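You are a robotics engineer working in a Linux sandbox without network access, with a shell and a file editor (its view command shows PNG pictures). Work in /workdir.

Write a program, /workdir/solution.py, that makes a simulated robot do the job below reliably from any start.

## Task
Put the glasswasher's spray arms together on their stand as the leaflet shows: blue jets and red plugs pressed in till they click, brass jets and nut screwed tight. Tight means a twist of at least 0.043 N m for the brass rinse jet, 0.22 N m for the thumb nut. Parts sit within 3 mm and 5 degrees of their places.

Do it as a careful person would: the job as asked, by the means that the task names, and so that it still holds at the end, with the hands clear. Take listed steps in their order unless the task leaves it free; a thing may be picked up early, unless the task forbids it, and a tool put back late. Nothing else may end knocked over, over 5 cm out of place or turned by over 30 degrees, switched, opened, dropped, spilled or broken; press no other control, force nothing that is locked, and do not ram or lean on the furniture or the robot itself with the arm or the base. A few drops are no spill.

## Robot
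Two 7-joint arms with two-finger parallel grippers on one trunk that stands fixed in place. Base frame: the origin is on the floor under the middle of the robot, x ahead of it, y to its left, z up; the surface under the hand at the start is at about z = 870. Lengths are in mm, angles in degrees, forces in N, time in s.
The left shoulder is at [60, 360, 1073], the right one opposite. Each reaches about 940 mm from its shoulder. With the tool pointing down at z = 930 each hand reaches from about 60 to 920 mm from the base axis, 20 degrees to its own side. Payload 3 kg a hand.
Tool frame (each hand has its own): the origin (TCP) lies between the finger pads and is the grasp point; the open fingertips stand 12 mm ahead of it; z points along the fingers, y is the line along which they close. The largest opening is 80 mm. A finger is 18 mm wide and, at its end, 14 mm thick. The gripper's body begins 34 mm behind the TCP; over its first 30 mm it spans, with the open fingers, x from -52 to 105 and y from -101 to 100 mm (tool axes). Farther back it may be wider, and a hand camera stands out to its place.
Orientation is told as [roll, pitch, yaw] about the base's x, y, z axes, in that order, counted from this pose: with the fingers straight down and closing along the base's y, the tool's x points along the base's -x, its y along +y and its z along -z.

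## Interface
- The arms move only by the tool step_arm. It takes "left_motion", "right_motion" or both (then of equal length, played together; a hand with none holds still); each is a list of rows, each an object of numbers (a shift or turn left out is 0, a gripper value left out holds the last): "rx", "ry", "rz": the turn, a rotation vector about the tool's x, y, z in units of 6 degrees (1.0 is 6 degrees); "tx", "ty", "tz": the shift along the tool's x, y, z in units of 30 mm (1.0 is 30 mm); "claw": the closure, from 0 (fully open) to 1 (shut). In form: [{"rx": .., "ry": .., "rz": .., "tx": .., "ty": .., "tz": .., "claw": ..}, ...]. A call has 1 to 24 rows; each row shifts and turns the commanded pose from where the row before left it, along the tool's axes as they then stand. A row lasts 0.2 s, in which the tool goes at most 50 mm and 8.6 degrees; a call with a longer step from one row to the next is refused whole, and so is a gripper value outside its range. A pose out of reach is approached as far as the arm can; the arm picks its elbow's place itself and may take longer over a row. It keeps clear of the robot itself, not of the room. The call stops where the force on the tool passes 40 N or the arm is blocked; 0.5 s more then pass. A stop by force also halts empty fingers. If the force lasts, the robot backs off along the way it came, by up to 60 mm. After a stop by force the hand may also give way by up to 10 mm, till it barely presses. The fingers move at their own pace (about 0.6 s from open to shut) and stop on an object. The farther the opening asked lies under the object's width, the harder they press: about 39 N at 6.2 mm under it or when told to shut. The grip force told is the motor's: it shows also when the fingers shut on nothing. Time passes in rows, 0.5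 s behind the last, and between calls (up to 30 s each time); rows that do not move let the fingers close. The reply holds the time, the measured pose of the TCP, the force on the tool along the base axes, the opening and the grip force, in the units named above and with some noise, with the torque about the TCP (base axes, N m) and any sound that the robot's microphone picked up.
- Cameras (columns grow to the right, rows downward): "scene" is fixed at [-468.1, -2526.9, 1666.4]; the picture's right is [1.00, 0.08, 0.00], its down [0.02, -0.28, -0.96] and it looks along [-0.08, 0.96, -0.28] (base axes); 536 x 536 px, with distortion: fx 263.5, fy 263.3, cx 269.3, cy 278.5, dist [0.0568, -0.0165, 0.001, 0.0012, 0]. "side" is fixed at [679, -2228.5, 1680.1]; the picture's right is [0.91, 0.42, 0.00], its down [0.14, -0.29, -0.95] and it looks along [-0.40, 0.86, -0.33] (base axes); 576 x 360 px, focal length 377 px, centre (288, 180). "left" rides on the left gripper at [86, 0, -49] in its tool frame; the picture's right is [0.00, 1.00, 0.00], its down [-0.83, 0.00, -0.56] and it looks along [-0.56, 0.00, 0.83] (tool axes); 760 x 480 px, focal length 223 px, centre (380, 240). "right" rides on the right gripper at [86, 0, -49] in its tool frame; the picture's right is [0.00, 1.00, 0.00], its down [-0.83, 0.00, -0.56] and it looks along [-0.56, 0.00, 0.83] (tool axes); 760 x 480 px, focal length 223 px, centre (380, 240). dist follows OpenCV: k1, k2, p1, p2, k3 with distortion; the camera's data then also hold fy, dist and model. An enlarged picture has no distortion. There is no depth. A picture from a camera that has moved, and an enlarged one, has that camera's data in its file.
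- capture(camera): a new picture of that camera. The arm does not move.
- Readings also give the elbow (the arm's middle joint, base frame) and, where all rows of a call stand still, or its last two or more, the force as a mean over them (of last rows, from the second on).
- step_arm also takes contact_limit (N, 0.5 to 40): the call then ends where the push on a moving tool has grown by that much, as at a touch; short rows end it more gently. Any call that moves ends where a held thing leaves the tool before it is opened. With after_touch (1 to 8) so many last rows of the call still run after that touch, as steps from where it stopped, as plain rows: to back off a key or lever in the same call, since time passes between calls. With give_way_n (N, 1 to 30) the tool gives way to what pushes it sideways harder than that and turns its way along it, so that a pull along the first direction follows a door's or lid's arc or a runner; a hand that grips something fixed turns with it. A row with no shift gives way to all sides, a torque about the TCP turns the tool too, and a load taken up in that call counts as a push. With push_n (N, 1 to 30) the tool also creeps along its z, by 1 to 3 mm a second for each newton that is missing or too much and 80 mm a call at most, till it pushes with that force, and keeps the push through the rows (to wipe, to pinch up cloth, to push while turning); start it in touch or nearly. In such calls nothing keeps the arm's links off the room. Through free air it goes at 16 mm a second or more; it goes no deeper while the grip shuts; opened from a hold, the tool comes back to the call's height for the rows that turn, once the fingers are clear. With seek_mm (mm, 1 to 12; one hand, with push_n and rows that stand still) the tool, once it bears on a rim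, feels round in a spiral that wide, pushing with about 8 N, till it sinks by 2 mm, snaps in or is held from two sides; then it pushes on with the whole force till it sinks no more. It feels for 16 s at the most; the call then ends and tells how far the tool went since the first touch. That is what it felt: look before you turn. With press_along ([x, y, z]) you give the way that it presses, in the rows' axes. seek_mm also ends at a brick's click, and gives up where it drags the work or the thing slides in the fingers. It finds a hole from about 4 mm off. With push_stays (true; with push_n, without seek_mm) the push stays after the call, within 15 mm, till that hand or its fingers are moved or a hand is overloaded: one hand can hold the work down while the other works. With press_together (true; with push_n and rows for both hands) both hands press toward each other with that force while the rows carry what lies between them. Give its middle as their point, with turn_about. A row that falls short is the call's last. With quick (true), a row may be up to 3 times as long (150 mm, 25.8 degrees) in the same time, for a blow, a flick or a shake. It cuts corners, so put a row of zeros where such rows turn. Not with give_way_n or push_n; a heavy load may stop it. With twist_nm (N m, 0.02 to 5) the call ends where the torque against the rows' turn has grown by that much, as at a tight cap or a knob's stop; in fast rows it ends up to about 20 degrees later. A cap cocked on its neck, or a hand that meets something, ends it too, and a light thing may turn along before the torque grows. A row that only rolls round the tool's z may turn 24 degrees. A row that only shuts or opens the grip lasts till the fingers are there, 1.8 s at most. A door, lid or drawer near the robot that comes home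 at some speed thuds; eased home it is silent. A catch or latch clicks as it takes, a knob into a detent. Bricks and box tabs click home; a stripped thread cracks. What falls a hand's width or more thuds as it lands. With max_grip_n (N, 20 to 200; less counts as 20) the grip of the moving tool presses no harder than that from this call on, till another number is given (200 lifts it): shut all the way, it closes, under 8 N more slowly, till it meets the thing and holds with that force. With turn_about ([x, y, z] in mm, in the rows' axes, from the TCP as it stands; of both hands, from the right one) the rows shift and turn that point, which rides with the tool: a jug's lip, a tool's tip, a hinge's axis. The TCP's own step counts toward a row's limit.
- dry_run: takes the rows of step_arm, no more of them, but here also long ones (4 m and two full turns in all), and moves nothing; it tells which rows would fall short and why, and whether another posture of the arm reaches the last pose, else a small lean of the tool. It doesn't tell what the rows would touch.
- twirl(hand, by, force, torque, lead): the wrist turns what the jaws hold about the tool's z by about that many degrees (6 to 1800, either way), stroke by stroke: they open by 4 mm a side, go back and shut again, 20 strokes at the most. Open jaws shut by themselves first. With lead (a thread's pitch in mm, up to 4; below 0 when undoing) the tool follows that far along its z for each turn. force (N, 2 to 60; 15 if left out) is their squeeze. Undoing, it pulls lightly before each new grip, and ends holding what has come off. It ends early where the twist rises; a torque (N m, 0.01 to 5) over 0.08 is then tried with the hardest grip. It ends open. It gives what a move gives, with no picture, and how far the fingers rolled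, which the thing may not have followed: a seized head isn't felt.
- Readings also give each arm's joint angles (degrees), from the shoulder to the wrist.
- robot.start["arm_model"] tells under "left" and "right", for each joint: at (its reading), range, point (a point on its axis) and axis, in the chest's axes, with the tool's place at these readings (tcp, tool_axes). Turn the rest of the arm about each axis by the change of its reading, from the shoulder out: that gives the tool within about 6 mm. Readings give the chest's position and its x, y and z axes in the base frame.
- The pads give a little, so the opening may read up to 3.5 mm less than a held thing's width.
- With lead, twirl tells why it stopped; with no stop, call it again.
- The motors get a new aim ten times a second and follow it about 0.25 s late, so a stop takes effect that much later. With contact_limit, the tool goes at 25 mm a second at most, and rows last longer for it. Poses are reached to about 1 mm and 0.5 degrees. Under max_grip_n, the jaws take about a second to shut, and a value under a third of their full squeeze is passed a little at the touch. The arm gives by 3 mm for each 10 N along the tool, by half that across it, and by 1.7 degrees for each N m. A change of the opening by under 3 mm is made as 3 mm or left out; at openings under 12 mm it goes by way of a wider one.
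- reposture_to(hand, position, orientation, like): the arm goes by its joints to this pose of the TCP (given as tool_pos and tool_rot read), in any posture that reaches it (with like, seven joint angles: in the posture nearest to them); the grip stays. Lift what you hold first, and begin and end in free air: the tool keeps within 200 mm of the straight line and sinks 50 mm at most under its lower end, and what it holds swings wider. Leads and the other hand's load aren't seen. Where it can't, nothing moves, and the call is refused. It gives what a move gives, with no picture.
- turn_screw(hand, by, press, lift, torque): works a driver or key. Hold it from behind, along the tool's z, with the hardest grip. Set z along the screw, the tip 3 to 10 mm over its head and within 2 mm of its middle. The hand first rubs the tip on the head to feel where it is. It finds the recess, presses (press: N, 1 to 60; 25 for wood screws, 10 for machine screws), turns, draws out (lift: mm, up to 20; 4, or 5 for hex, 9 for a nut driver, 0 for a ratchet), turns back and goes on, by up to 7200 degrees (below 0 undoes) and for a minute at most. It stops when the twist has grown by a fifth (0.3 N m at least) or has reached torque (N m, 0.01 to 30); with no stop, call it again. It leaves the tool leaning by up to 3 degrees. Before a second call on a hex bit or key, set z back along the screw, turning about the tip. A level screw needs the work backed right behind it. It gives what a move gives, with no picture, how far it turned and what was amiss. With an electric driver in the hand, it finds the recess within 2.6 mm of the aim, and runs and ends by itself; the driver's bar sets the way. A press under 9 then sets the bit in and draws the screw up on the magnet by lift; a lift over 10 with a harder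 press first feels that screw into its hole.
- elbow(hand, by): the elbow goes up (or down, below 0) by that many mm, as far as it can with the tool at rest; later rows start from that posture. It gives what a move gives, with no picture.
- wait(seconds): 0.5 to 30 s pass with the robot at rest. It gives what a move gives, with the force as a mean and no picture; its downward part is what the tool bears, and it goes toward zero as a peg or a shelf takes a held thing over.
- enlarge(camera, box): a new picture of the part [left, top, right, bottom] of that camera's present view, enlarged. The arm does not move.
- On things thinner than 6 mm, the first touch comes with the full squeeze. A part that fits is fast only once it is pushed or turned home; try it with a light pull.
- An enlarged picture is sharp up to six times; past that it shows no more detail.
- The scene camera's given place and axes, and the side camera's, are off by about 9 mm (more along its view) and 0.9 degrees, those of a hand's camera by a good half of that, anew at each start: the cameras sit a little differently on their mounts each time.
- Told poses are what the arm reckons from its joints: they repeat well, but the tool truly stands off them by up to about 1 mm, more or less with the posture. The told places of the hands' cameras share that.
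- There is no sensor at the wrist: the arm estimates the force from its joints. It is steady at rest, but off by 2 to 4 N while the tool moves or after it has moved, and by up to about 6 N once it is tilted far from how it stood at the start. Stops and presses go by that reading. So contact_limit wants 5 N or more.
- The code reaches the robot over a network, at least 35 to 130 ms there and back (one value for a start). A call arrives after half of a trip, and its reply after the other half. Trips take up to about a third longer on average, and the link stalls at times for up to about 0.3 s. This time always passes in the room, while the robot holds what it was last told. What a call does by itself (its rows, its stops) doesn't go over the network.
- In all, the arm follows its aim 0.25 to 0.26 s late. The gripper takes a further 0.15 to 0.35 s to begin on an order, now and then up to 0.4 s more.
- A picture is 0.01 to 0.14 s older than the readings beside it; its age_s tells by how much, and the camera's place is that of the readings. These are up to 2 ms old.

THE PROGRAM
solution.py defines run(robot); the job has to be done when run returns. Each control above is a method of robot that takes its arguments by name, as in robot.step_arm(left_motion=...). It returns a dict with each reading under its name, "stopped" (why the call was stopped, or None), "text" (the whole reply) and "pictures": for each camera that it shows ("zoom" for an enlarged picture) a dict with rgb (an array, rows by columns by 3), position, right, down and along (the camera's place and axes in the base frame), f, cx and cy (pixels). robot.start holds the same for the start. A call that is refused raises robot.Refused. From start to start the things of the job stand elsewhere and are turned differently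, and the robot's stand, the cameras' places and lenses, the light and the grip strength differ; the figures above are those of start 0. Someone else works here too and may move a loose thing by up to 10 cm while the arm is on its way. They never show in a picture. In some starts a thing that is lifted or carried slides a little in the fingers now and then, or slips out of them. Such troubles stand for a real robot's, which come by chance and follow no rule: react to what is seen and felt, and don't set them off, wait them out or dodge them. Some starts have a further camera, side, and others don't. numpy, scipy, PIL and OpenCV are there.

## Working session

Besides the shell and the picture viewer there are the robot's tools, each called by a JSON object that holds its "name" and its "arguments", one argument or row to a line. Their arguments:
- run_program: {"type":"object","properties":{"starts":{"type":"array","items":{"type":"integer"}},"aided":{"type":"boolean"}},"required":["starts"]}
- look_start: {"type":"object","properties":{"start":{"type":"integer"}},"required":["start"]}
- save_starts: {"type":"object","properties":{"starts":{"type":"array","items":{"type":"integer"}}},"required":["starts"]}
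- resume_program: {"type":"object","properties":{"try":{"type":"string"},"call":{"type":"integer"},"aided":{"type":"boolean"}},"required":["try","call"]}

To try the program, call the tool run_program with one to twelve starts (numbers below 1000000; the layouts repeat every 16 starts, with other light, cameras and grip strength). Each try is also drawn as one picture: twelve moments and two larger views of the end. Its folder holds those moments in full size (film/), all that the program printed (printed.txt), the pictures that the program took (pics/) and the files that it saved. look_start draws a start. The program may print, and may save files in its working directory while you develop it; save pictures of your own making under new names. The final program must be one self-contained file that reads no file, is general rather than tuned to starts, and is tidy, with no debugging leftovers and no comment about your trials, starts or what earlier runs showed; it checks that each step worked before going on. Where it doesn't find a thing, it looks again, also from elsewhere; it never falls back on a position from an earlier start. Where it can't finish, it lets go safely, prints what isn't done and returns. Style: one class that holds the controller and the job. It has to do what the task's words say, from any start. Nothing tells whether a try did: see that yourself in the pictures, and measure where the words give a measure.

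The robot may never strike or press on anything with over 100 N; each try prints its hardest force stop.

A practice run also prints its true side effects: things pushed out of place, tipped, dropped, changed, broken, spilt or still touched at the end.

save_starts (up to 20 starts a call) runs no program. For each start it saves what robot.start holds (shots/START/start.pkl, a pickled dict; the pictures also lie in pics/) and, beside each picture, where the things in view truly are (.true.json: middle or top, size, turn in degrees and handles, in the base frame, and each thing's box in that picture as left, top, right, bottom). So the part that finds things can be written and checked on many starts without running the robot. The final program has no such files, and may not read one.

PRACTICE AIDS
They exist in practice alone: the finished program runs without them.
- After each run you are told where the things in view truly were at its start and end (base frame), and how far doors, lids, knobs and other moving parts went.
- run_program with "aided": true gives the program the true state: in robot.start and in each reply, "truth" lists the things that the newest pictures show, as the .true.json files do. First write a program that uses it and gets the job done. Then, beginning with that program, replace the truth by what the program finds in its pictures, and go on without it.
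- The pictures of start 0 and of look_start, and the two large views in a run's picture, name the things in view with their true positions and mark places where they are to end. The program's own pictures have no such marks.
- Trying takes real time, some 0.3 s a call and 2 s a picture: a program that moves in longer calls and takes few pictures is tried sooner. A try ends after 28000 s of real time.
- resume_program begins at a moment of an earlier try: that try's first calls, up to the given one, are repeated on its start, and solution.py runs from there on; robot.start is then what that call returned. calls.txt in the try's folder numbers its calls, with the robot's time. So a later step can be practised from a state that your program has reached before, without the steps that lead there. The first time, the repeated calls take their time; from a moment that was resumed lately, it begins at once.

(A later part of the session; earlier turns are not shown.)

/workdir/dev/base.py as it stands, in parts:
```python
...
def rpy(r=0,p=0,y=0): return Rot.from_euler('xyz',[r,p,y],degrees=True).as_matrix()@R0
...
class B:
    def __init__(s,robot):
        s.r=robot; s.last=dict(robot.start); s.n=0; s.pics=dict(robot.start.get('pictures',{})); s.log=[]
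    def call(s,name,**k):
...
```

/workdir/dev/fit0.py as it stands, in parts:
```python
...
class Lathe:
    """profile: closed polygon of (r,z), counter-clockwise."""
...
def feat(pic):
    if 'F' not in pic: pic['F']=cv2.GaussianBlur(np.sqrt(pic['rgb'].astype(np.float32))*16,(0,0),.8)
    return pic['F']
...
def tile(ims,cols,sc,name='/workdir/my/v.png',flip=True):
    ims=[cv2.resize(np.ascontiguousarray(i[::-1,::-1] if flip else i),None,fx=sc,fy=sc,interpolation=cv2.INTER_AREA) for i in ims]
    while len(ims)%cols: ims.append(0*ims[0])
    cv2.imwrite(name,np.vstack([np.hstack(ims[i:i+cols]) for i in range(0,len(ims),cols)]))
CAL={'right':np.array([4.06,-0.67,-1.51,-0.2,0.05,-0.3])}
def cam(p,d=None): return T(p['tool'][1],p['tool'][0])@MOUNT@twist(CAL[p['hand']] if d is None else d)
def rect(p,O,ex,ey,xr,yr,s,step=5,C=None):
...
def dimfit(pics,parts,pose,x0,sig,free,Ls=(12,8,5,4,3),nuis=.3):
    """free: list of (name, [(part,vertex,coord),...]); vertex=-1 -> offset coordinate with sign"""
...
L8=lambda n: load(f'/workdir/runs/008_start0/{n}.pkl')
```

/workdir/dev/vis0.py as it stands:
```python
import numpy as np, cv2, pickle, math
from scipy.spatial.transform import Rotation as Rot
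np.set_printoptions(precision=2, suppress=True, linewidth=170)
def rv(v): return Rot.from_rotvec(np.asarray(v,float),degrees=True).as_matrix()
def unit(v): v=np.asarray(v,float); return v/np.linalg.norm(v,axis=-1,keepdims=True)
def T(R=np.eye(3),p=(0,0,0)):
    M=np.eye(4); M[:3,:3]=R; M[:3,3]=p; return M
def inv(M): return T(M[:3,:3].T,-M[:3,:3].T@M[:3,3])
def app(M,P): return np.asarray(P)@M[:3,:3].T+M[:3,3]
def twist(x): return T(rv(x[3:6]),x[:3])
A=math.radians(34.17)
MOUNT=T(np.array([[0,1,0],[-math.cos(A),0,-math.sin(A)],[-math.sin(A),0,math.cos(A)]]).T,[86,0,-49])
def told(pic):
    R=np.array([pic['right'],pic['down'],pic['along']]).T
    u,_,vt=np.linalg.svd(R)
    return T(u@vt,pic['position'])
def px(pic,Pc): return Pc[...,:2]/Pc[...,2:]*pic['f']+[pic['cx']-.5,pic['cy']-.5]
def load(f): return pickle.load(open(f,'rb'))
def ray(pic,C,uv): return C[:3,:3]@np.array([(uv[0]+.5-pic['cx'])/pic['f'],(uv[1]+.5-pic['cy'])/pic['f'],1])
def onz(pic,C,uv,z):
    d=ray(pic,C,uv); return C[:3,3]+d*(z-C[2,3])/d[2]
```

View /workdir/my/v.png

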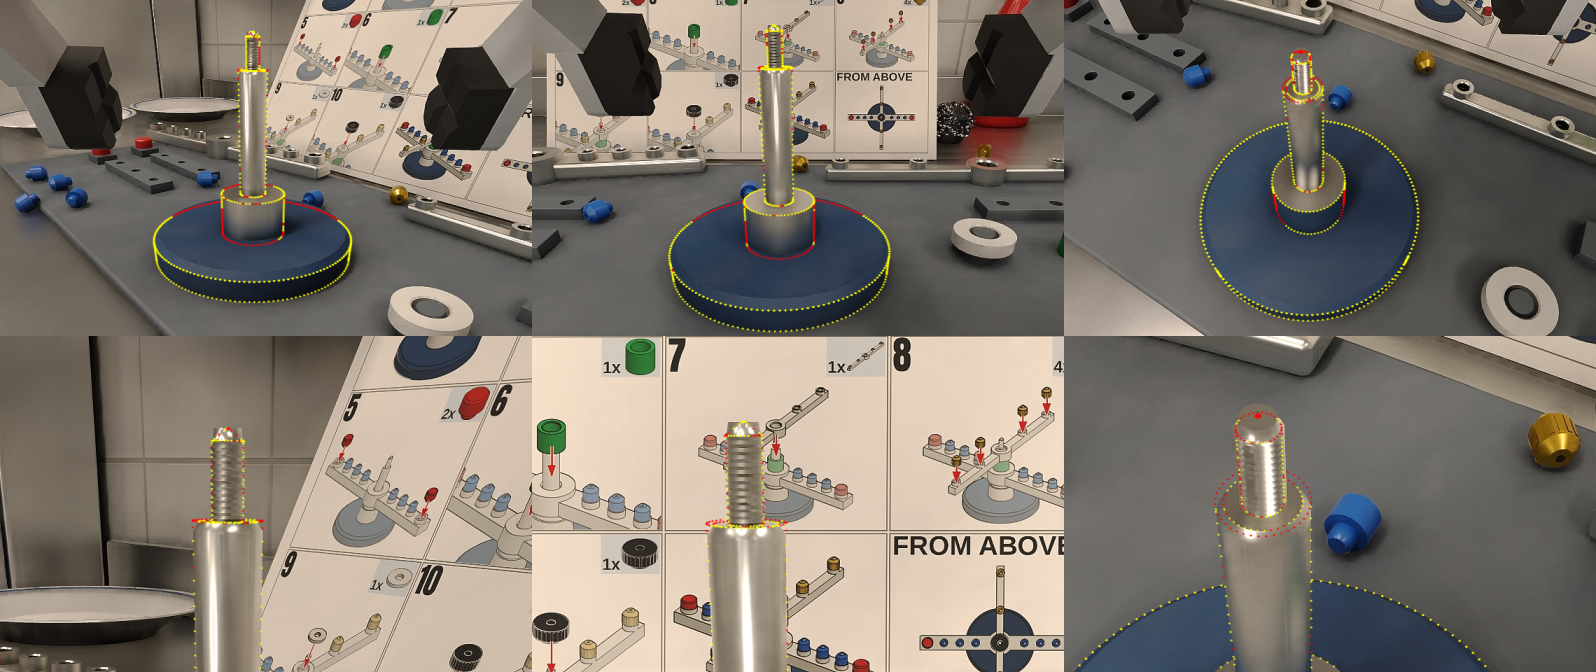

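View /workdir/my/v3.png

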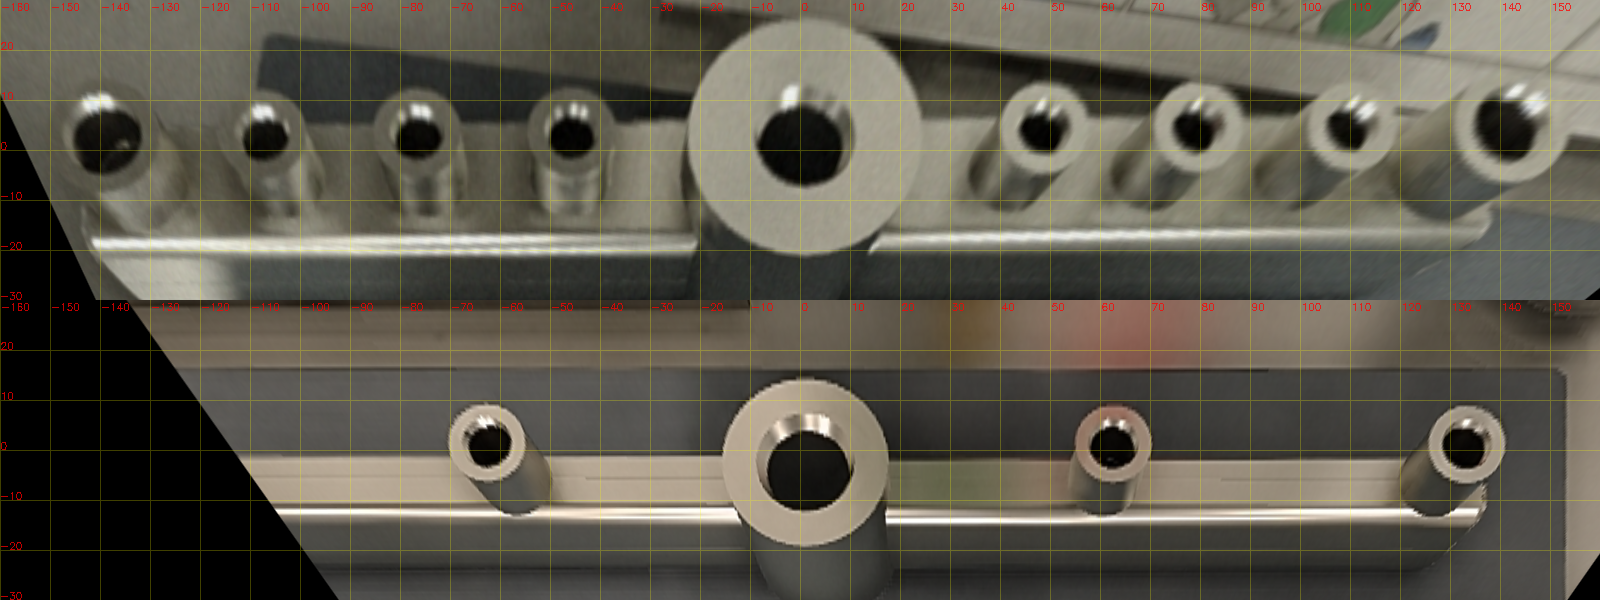

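```bash
cd /workdir; cat > /tmp/t.py <<'EOF'
import sys,glob; sys.path.insert(0,'dev')
from fit0 import *
st=Lathe([(0,0),(65,0),(65,13),(61,16),(22,16),(20,40),(8,40),(8,107.5),(6.6,109.4),(3.9,109.4),(3.9,125),(3,127.3),(0,127.3)],skip=())
pics=[L8(n) for n in ('st0','st2','st4','st1','st3','st5')]
free=[('R',[(st,1,0),(st,2,0)]),('h1',[(st,2,1)]),('R2',[(st,3,0)]),('h2',[(st,3,1),(st,4,1)]),('c0',[(st,4,0)]),('c1',[(st,5,0)]),('hc',[(st,5,1),(st,6,1)]),('rs',[(st,6,0),(st,7,0)]),('hs',[(st,7,1)]),('rs2',[(st,8,0)]),('hs2',[(st,8,1),(st,9,1)]),('rt',[(st,9,0),(st,10,0)]),('rt2',[(st,11,0)]),('ht2',[(st,11,1),(st,12,1)])]
ims=dimfit(pics,[st],lambda x,k:T(p=x),np.array([705.2,25,878.]),np.array([5,5,.05]),free,Ls=(5,4,3))
out=[ims[1],ims[3],ims[5]]
def boss(R,r,c,z0,z1,x): return Lathe([(r,z0),(R,z0),(R,z1),(r+c,z1),(r,z1-c)],(x,0,0),skip=(0,1))
def fr(n,l): return [(n+'R',[(b,v,0) for b in l for v in (1,2)]),(n+'top',[(b,v,1) for b in l for v in (2,3)]),(n+'rc',[(b,3,0) for b in l]),(n+'r',[(b,v,0) for b in l for v in (4,0)]),(n+'zc',[(b,4,1) for b in l])]
hub=boss(23,8.4,1.6,0,22,0); js=[boss(8.5,4.3,1.2,16,22.5,s*x) for x in (45,74,103) for s in (-1,1)]; ps=[boss(11,6.5,1.3,16,22.5,s*133) for s in (-1,1)]
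pics=[L8(f'wa{i}') for i in (3,7,0,4,1,5,2,6)]
# free search of socket radii
import itertools
def best(pics,part,pose,xs,zs):
    b=[]
    for x in xs:
        for z in zs:
            a=np.linspace(0,6.28,40); s=0
            for p in pics:
                if 'G' not in p:
                    F=cv2.GaussianBlur(feat(p).mean(2),(0,0),1.5); p['G']=np.sqrt(np.hypot(cv2.Sobel(F,-1,1,0),cv2.Sobel(F,-1,0,1)))
                for r in part:
                    Pc=app(inv(cam(p))@pose,np.c_[x+r*np.cos(a),r*np.sin(a),0*a+z]); uv=px(p,Pc).astype(np.float32)
                    s+=cv2.remap(p['G'],uv[None,:,0],uv[None,:,1],1).sum()
            b.append((s,x,z))
    return max(b)
W=T(rv([0,0,-81.6]),[846,256,878])
for x in (-45,-74,-103,45,74,103): print(best(pics,(8.5,5.3),W,np.arange(x-4,x+4,.25),np.arange(19,25,.25)))
for x in (-133,133): print(best(pics,(11,7.8),W,np.arange(x-4,x+4,.25),np.arange(19,25,.25)))
print(best(pics,(23,10),W,[0],np.arange(19,25,.25)))
pics=[L8(f'na{i}') for i in range(7)]
W=T(rv([0,0,-90]),[840,-155,878])
for x in (-62,62,130): print(best(pics,(7.5,4.8),W,np.arange(x-4,x+4,.25),np.arange(14,21,.25)))
print(best(pics,(17,10),W,[0],np.arange(14,21,.25)))
tile(out,3,.7)
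EOF
python3 /tmp/t.py
```

```text
pose [705.28  24.89 877.99]
nuis [-0.03  0.3   0.19  0.15 -0.12  0.02 -0.07 -0.14  0.14 -0.08  0.08  0.1  -0.01 -0.08 -0.    0.04 -0.03  0.07]
{'R': 65.09, 'h1': 12.82, 'R2': 61.1, 'h2': 16.86, 'c0': 22.02, 'c1': 20.01, 'hc': 39.86, 'rs': 8.01, 'hs': 107.51, 'rs2': 6.6, 'hs2': 109.33, 'rt': 3.9, 'rt2': 2.82, 'ht2': 127.37}
(np.float32(3255.8894), np.float64(-45.75), np.float64(23.0))
(np.float32(2343.97), np.float64(-75.5), np.float64(23.0))
(np.float32(2439.9534), np.float64(-105.5), np.float64(23.0))
(np.float32(2626.8037), np.float64(45.25), np.float64(23.25))
(np.float32(1426.2109), np.float64(75.0), np.float64(23.0))
(np.float32(1274.3357), np.float64(99.0), np.float64(23.5))
(np.float32(1212.0334), np.float64(-136.25), np.float64(23.0))
(np.float32(1286.0366), np.float64(136.5), np.float64(20.75))
(np.float32(2749.3782), 0, np.float64(22.0))
(np.float32(1658.6495), np.float64(-61.5), np.float64(18.75))
(np.float32(2914.2358), np.float64(62.5), np.float64(18.75))
(np.float32(1504.9323), np.float64(132.5), np.float64(18.75))
(np.float32(2545.5225), 0, np.float64(15.75))
```

```bash
cd /workdir; cat > /tmp/t.py <<'EOF'
import sys,glob; sys.path.insert(0,'dev')
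from fit0 import *
def boss(R,r,c,z0,z1,x): return Lathe([(r,z0),(R,z0),(R,z1),(r+c,z1),(r,z1-c)],(x,0,0),skip=(0,1))
def fr(n,l): return [(n+'R',[(b,v,0) for b in l for v in (1,2)]),(n+'top',[(b,v,1) for b in l for v in (2,3)]),(n+'rc',[(b,3,0) for b in l]),(n+'r',[(b,v,0) for b in l for v in (4,0)]),(n+'zc',[(b,4,1) for b in l])]
hub=boss(23,8.4,1.6,0,22,0); js=[boss(8.5,4.3,1.2,16,23,s*x) for x in (45.5,75.5,105.5) for s in (-1,1)]; ps=[boss(11,6.5,1.3,16,23,s*136) for s in (-1,1)]
pics=[L8(f'wa{i}') for i in (3,7,0,4,1,5,2,6)]
pose=lambda x,k:T(rv([0,0,x[3]]),x[:3])
ims=dimfit(pics,[hub]+js+ps,pose,np.array([846,256,878.,-81.6]),np.array([5,5,.05,3]),fr('h',[hub])+fr('j',js)+fr('p',ps),Ls=(8,5,4,3))
out=[ims[0],ims[2],ims[4],ims[5],ims[6],ims[7]]
hub=boss(17,8.4,1.6,0,16,0); js=[boss(7.5,4,1,12,19,s*x) for x in (62,132) for s in (-1,1)]
pics=[L8(f'na{i}') for i in range(7)]
ims=dimfit(pics,[hub]+js,pose,np.array([840,-155,878.,-90]),np.array([5,5,.05,3]),fr('h',[hub])+fr('j',js),Ls=(8,5,4,3))
out+=[ims[0],ims[1],ims[2]]
tile(out,3,.7)
def jetpose(x): 
    d=rv([0,0,x[3]])@rv([0,x[4],0]); return T(d,x[:3])
a=[]
for n,P in (('pj0',[643,241,885.5]),('pj1',[633,287,885.5]),('pj2',[643,241,885.5]),('bj0',[622,-242,885.5]),('bj2',[764,-363,877.5])):
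    a.append(rect(L8(n),P,[1,0,0],[0,1,0],(-15,15),(-15,15),12,5))
p=L8('nut2'); c=onz(p,cam(p),(760-(1464-1330)/.35,480-(234-168)/.35),896); print(c)
for n in('nut0','nut1','nut2'):
    p=L8(n); u={'nut0':(943-798,225-168),'nut1':(1209-1064,229-168),'nut2':(1464-1330,234-168)}[n]
    print([onz(p,cam(p),(760-u[0]/.35,480-u[1]/.35),z) for z in (894,896,898)])
tile(a,5,1,'my/v2.png',flip=False)
EOF
python3 /tmp/t.py
```

```text
pose [845.91 256.14 878.   -81.53]
nuis [-0.15 -0.14  0.08 -0.05  0.18  0.03  0.2  -0.14 -0.05  0.06 -0.1  -0.24 -0.16 -0.14  0.18 -0.06  0.14  0.09  0.14  0.02 -0.06  0.01  0.17 -0.04]
{'hR': 22.82, 'htop': 22.21, 'hrc': 9.9, 'hr': 8.29, 'hzc': 20.71, 'jR': 8.44, 'jtop': 23.22, 'jrc': 5.27, 'jr': 4.34, 'jzc': 22.34, 'pR': 10.9, 'ptop': 23.24, 'prc': 7.58, 'pr': 6.73, 'pzc': 22.35}
pose [ 840.04 -155.4   878.    -89.98]
nuis [-0.28 -0.04 -0.2  -0.1  -0.08  0.03 -0.09 -0.12 -0.05 -0.09 -0.08  0.03  0.21  0.07  0.05  0.13  0.14  0.13  0.22  0.11  0.01]
{'hR': 17.02, 'htop': 16.02, 'hrc': 10.06, 'hr': 8.53, 'hzc': 14.5, 'jR': 7.54, 'jtop': 18.8, 'jrc': 4.03, 'jr': 4.33, 'jzc': 18.19}
[ 780.42 -304.23  896.  ]
[array([ 783.07, -304.08,  894.  ]), array([ 779.7 , -304.15,  896.  ]), array([ 776.33, -304.23,  898.  ])]
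[array([ 786.7 , -304.09,  894.  ]), array([ 780.16, -304.15,  896.  ]), array([ 773.61, -304.22,  898.  ])]
[array([ 781.1 , -304.92,  894.  ]), array([ 780.42, -304.23,  896.  ]), array([ 779.74, -303.54,  898.  ])]
```

View /workdir/my/v.png

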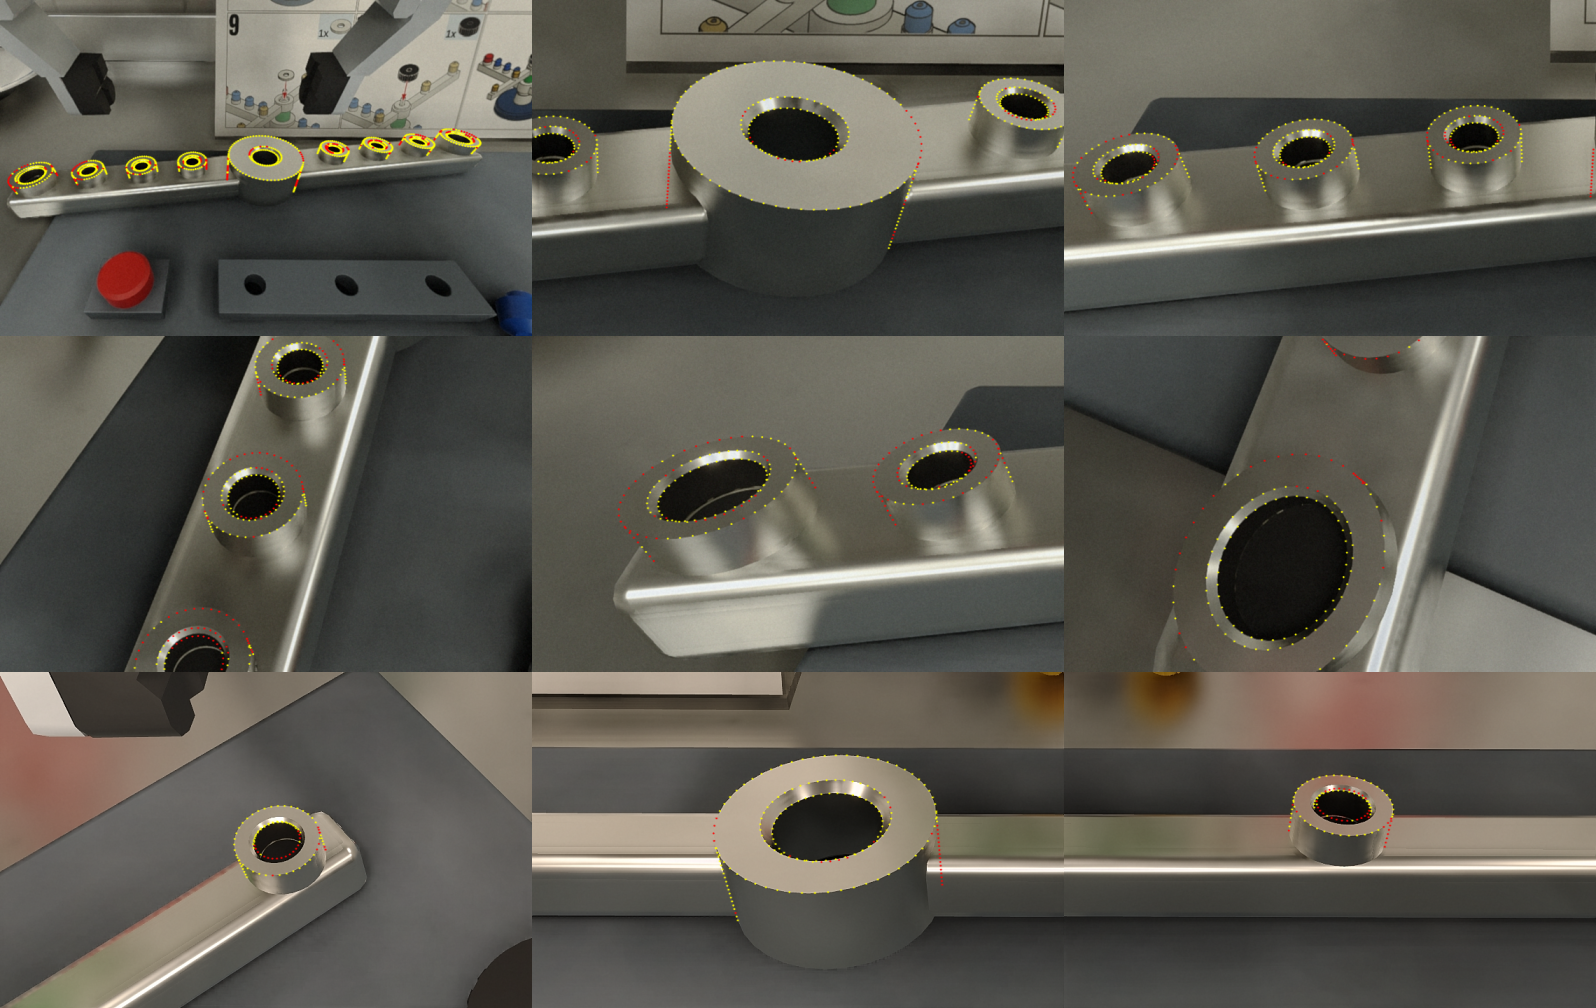

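View /workdir/my/v2.png

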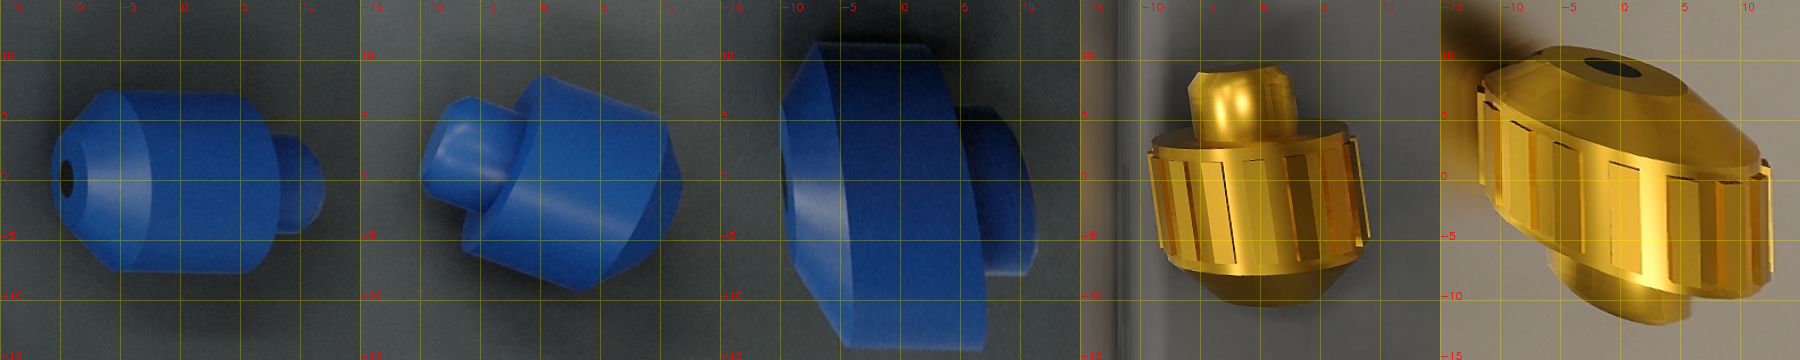

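```bash
cd /workdir; cat > /tmp/t.py <<'EOF'
import sys,glob; sys.path.insert(0,'dev')
from fit0 import *
def boss(R,r,c,z0,z1,x): return Lathe([(r,z0),(R,z0),(R,z1),(r+c,z1),(r,z1-c)],(x,0,0),skip=(0,1))
def fr(n,l): return [(n+'R',[(b,v,0) for b in l for v in (1,2)]),(n+'top',[(b,v,1) for b in l for v in (2,3)]),(n+'rc',[(b,3,0) for b in l]),(n+'r',[(b,v,0) for b in l for v in (4,0)]),(n+'zc',[(b,4,1) for b in l])]
pose=lambda x,k:T(rv([0,0,x[3]]),x[:3])
hub=boss(17,8.5,1.5,0,16,0); js=[boss(7.5,3.9,.8,12,19,s*x) for x in (62,132) for s in (-1,1)]
pics=[L8(f'na{i}') for i in (0,2,5)]
ims=dimfit(pics,[hub]+js,pose,np.array([840,-155.4,878.,-90]),np.array([5,5,.05,3]),fr('j',js),Ls=(4,3,3))
out=ims
def jetpose(x,k): return T(rv([0,0,x[3]])@rv([0,x[4],0]),x[:3])
def jf(j): return [('rt',[(j,1,0)]),('zt',[(j,0,1),(j,1,1)]),('rs',[(j,2,0),(j,3,0)]),('zs',[(j,2,1)]),('R',[(j,4,0),(j,5,0)]),('zb',[(j,5,1)]),('rn',[(j,6,0)]),('zn',[(j,6,1),(j,7,1)])]
j=Lathe([(0,-7),(3,-7),(4,-5.5),(4,0),(7.5,0),(7.5,9.5),(4,13),(0,13)])
out+=dimfit([L8('pj0'),L8('pj2')],[j],jetpose,np.array([646,241,885.5,180,90]),np.array([3,3,.5,5,2]),jf(j),Ls=(16,10,6,4,3))
out+=dimfit([L8('pj1'),L8('pj4')],[j],jetpose,np.array([630.3,288,885.5,-18,90]),np.array([3,3,.5,5,2]),jf(j),Ls=(16,10,6,4,3))
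j=Lathe([(0,-6),(2.8,-6),(3.7,-5),(3.7,0),(7.5,0),(7.5,9.5),(4,13),(0,13)])
out+=dimfit([L8('bj0'),L8('bj1')],[j],jetpose,np.array([621.3,-238.5,885.5,-85,90]),np.array([3,3,.5,5,2]),jf(j),Ls=(16,10,6,4,3))
n=Lathe([(4,0),(10,0),(10,6),(17,6),(17,18),(4,18)],skip=(0,))
out+=dimfit([L8(f'nut{i}') for i in range(3)],[n],lambda x,k:T(p=x),np.array([780,-304.2,878]),np.array([3,3,.05]),[('rb',[(n,1,0),(n,2,0)]),('zb',[(n,2,1),(n,3,1)]),('R',[(n,3,0),(n,4,0)]),('top',[(n,4,1),(n,5,1)]),('r',[(n,5,0),(n,0,0)])],Ls=(16,10,6,4,3))
n=Lathe([(0,0),(10.5,0),(10.5,8.5),(9,10),(0,10)])
out+=dimfit([L8(f'pl{i}') for i in range(3)],[n],lambda x,k:T(p=x),np.array([715,325,887]),np.array([3,3,.05]),[('R',[(n,1,0),(n,2,0)]),('z',[(n,2,1)]),('r',[(n,3,0)]),('top',[(n,3,1),(n,4,1)])],Ls=(16,10,6,4,3))
tile(out,4,.53)
im=[]
for f in ('007_start0/f80_0','007_start0/f80_2','007_start0/f20_2','008_start0/f20_2'):
    p=load(f'runs/{f}.pkl'); C=MOUNT@twist(CAL[p['hand']]); sg=-1 if f[-1]=='0' else 1
    im.append(rect(p,[9,sg*p['width']/2,0],[0,sg,0],[0,0,-1],(-5,25),(-15,25),13,5,C=C))
tile(im,4,1,'my/v2.png',flip=False)
EOF
python3 /tmp/t.py
```

```text
pose [ 839.65 -155.42  878.    -89.57]
nuis [-0.    0.02  0.01 -0.14 -0.11 -0.1   0.14  0.09  0.09]
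{'jR': 7.55, 'jtop': 18.71, 'jrc': 4.98, 'jr': 4.38, 'jzc': 18.0}
pose [646.97 240.82 885.6  178.63  89.95]
nuis [-0.08 -0.03 -0.06  0.07  0.03  0.03]
{'rt': 3.27, 'zt': -5.91, 'rs': 4.04, 'zs': -5.02, 'R': 7.47, 'zb': 9.95, 'rn': 3.97, 'zn': 13.42}
pose [629.72 288.16 885.6  -19.59  90.  ]
nuis [-0.05 -0.05 -0.07  0.05  0.05  0.03]
{'rt': 3.18, 'zt': -5.95, 'rs': 4.19, 'zs': -4.76, 'R': 7.46, 'zb': 9.94, 'rn': 4.06, 'zn': 13.38}
pose [ 621.13 -237.98  885.32  -82.11   90.15]
nuis [ 0.2   0.09  0.09 -0.2  -0.1  -0.02]
{'rt': 2.98, 'zt': -5.51, 'rs': 4.01, 'zs': -4.27, 'R': 7.47, 'zb': 10.05, 'rn': 3.97, 'zn': 13.56}
pose [ 780.29 -304.34  878.  ]
nuis [ 0.11  0.03  0.15  0.03 -0.02 -0.1  -0.14 -0.01  0.03]
{'rb': 10.44, 'zb': 5.73, 'R': 17.08, 'top': 17.79, 'r': 4.36}
pose [715.28 324.73 887.  ]
nuis [ 0.05  0.23  0.15 -0.12 -0.19 -0.19  0.06 -0.04  0.04]
{'R': 10.46, 'z': 8.83, 'r': 8.94, 'top': 10.39}
```

View /workdir/my/v.png

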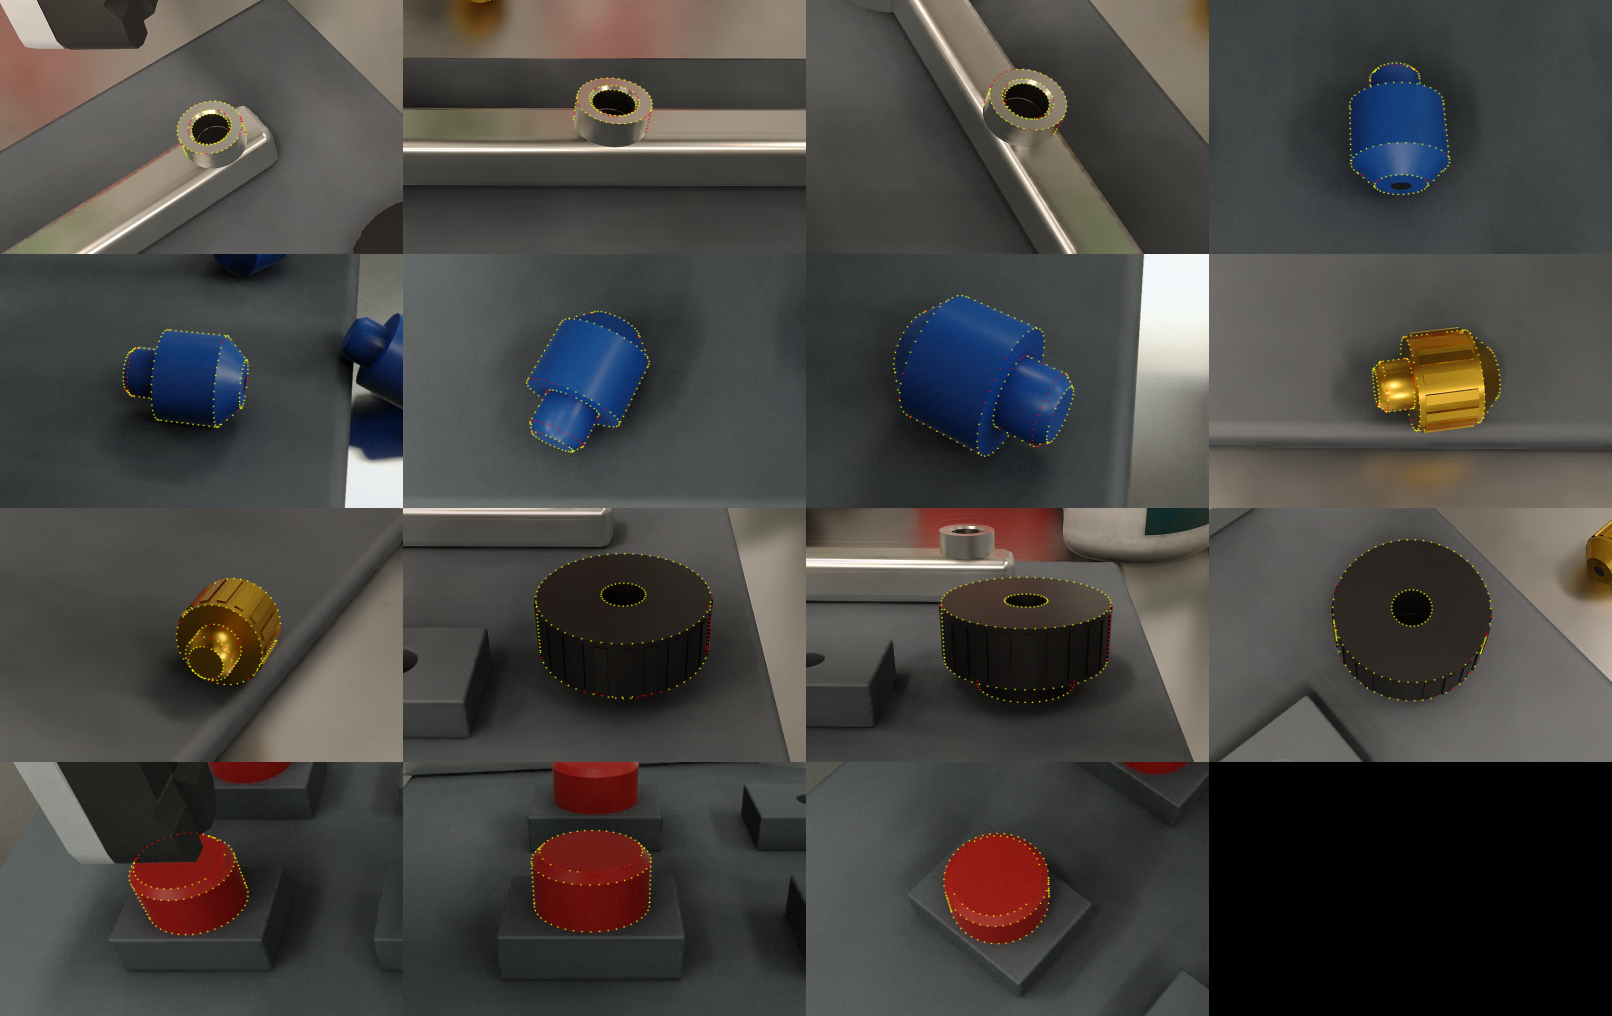

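View /workdir/my/v2.png

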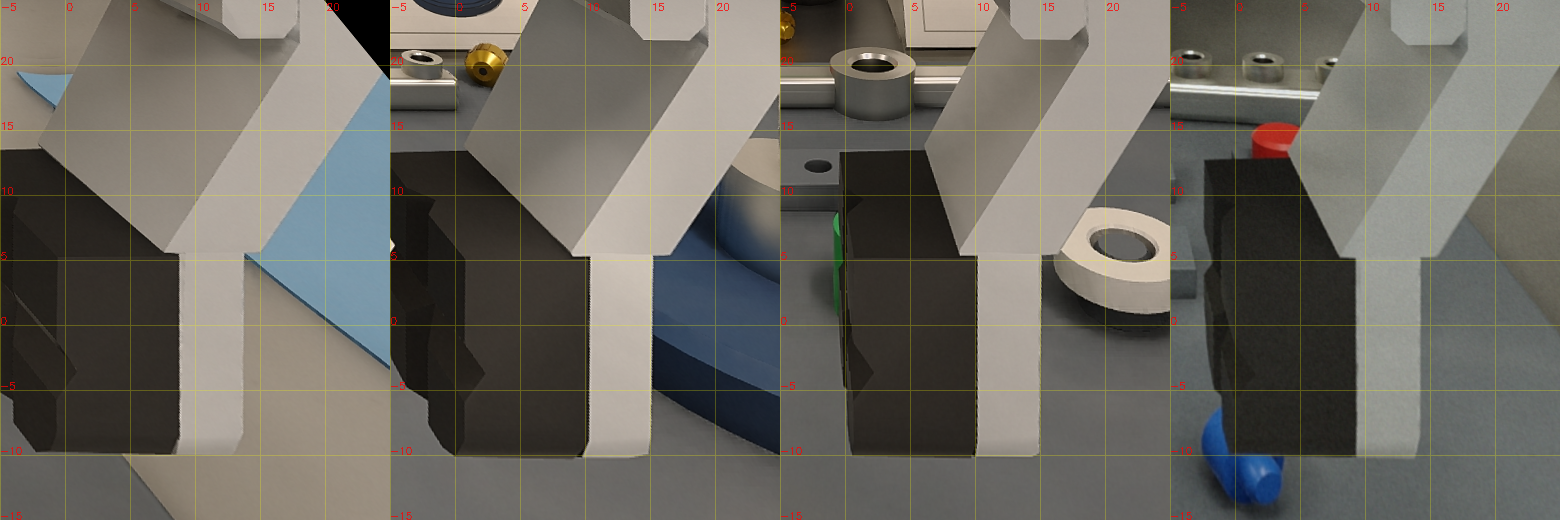

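```bash
cd /workdir; cat > /tmp/t.py <<'EOF'
import sys,glob,json; sys.path.insert(0,'dev')
from fit0 import *
ims=[]
for s in range(16):
    st=load(f'shots/{s}/start.pkl')
    th=json.load(open(f'shots/{s}/pics/000_left.true.json'))['things']
    r=[t for t in th if t['name']=='thrust ring'][0]['centre']; S=np.array([r[0]-5,r[1]+125,872])
    a=rect(st['pictures']['left'],S,[0,-1,0],[1,0,0],(-450,0),(-180,380),.55,100,C=told(st['pictures']['left']))
    b=rect(st['pictures']['right'],S,[0,-1,0],[1,0,0],(0,450),(-180,380),.55,100,C=told(st['pictures']['right']))
    im=np.hstack([a,b]); cv2.putText(im,f'{s} {S[:2]}',(5,300),0,.6,(0,255,0),2); ims.append(im)
tile(ims[:12],3,1,flip=False)
# leaflet corners from two views of start 0
p1=load('runs/003_start0/a.pkl'); st=load('shots/0/start.pkl'); p2=st['pictures']['left']
def tri(l):
    A=0;b=0
    for p,uv in l:
        C=told(p)@twist(CAL['left']); d=unit(ray(p,C,uv)); M=np.eye(3)-np.outer(d,d); A=A+M; b=b+M@C[:3,3]
    return np.linalg.solve(A,b)
F=lambda u,v:(759-u,479-v)
print(tri([(p1,F(282,389)),(p2,(427,282))]),tri([(p1,F(582,389)),(p2,(250,282))]),tri([(p1,F(301,194)),(p2,(439,443))]))
EOF
python3 /tmp/t.py
```

```text
[929.97 299.42 853.14] [ 907.62 -133.18  874.81] [1065.48  288.09 1134.18]
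```

View /workdir/my/v.png

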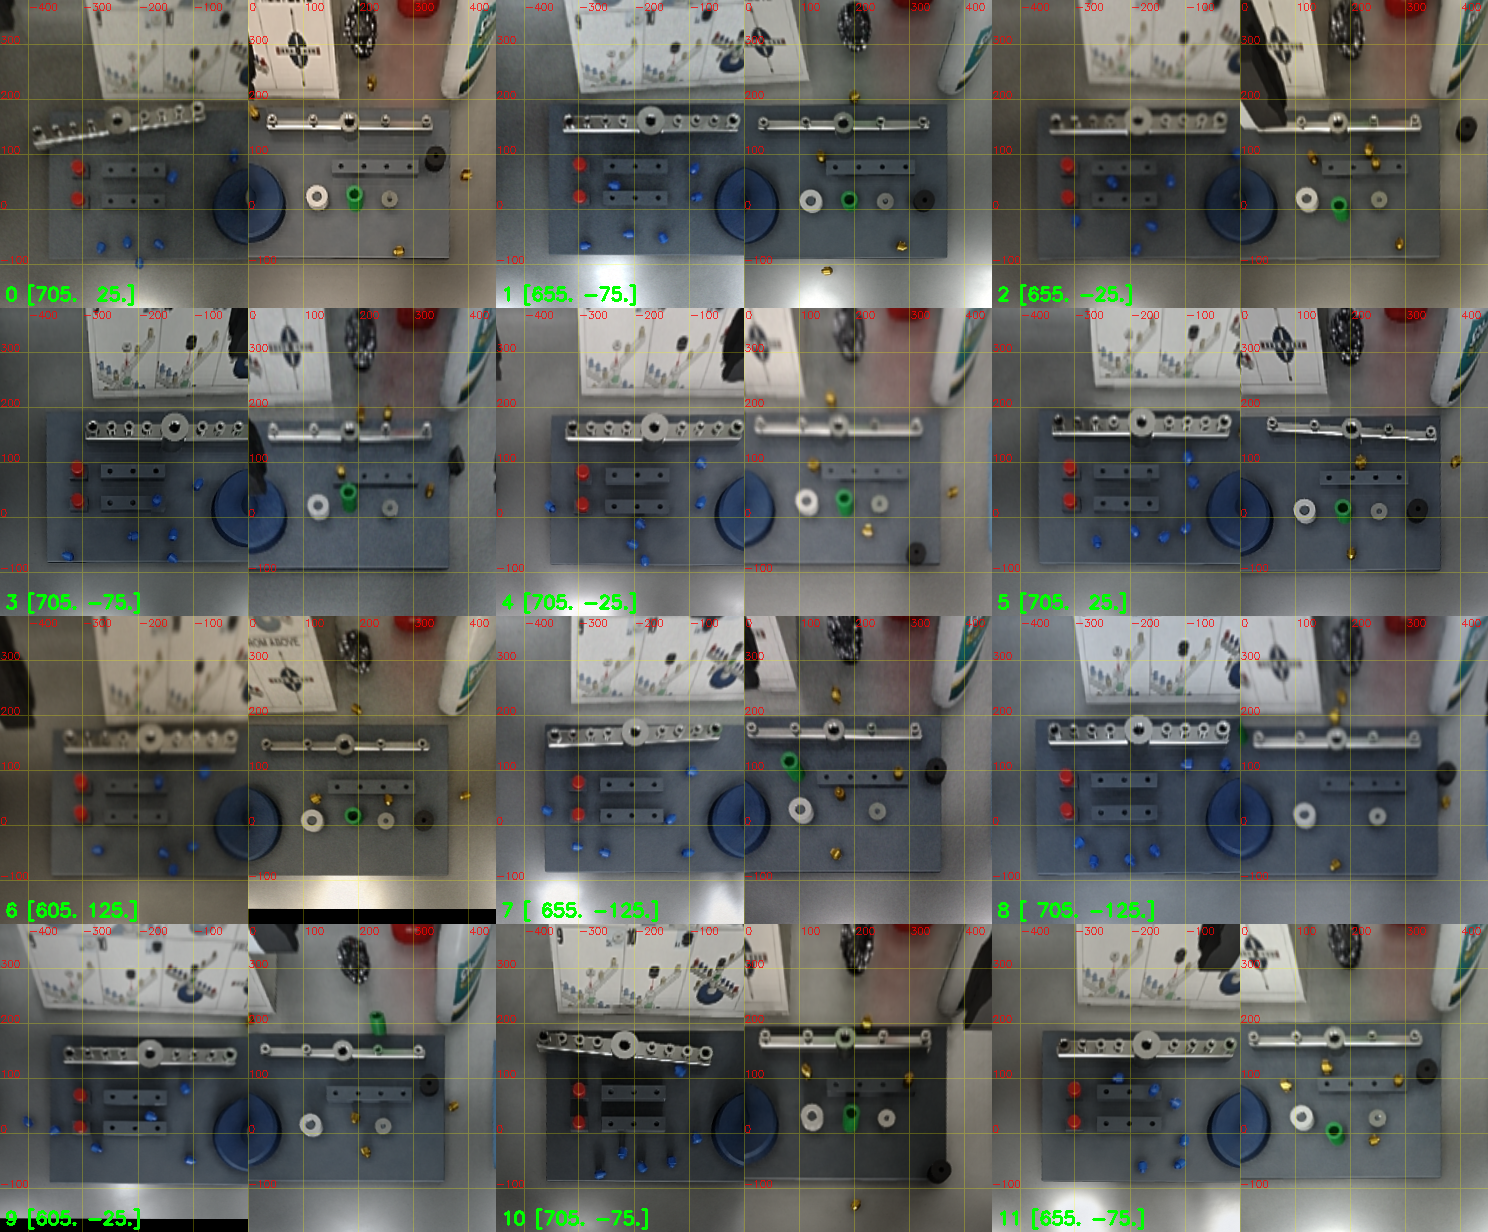

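```bash
cd /workdir; cat > /tmp/t.py <<'EOF'
import sys,glob,json; sys.path.insert(0,'dev')
from fit0 import *
exec(open('dev/base.py').read().split('class B')[0])
from fit0 import rv,unit
p=load('runs/007_start0/p0.pkl'); O=np.array([559.8,-60.1,1081.4]); R=rpy(.4,.4,0)
a=rect(p,O+R@[0,14,0],R[:,0],-R[:,2],(-70,120),(-20,170),4,10)
p=load('runs/005_start0/g3.pkl'); O=np.array([550.3,150.2,1149.5]); R=rpy(0,0,-90)
b=rect(p,O+R@[-15,0,0],R[:,1],-R[:,2],(-115,115),(-20,170),4,10,C=told(p)@twist([4.39,-0.1,-0.93,-0.11,-0.09,-0.34]))
cv2.imwrite('my/v.png',np.hstack([a,b]))
def tri(l):
    A=0;b=0
    for p,uv,h in l:
        C=told(p)@twist(CAL[h]); d=unit(ray(p,C,uv)); M=np.eye(3)-np.outer(d,d); A=A+M; b=b+M@C[:3,3]
    return np.linalg.solve(A,b)
st=load('shots/0/start.pkl'); l=st['pictures']['left']; r=st['pictures']['right']
for n,uv in (('corner',(597,315)),('wall line',(755,105))): print(n,onz(l,told(l)@twist(CAL['left']),uv,870))
for n,uv in (('table front',(20,50)),('table front',(750,50)),('spray',(318,318)),('red',(357,348)),('scour',(392,335)),('sink',(100,165))): print(n,onz(r,told(r)@twist(CAL['right']),uv,870))
print('spray head',tri([(l,(25,420),'left'),(r,(303,446),'right')]))
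for uv in ((70,157),(488,157),(458,279),(153,279)): print('board',onz(l,told(l)@twist(CAL['left']),uv,878))
EOF
python3 /tmp/t.py
```

```text
corner [1046.21  785.86  870.  ]
wall line [543.46 745.54 870.  ]
table front [ 352.05 -694.15  870.  ]
table front [351.74 288.09 870.  ]
spray [ 929.45 -381.19  870.  ]
red [1082.56 -280.06  870.  ]
scour [1010.44 -170.35  870.  ]
sink [ 505.28 -694.74  870.  ]
spray head [ 923.43 -344.26 1140.13]
board [ 614.74 -330.57  878.  ]
board [616.37 359.37 878.  ]
board [896.86 365.41 878.  ]
board [ 893.   -354.99  878.  ]
```

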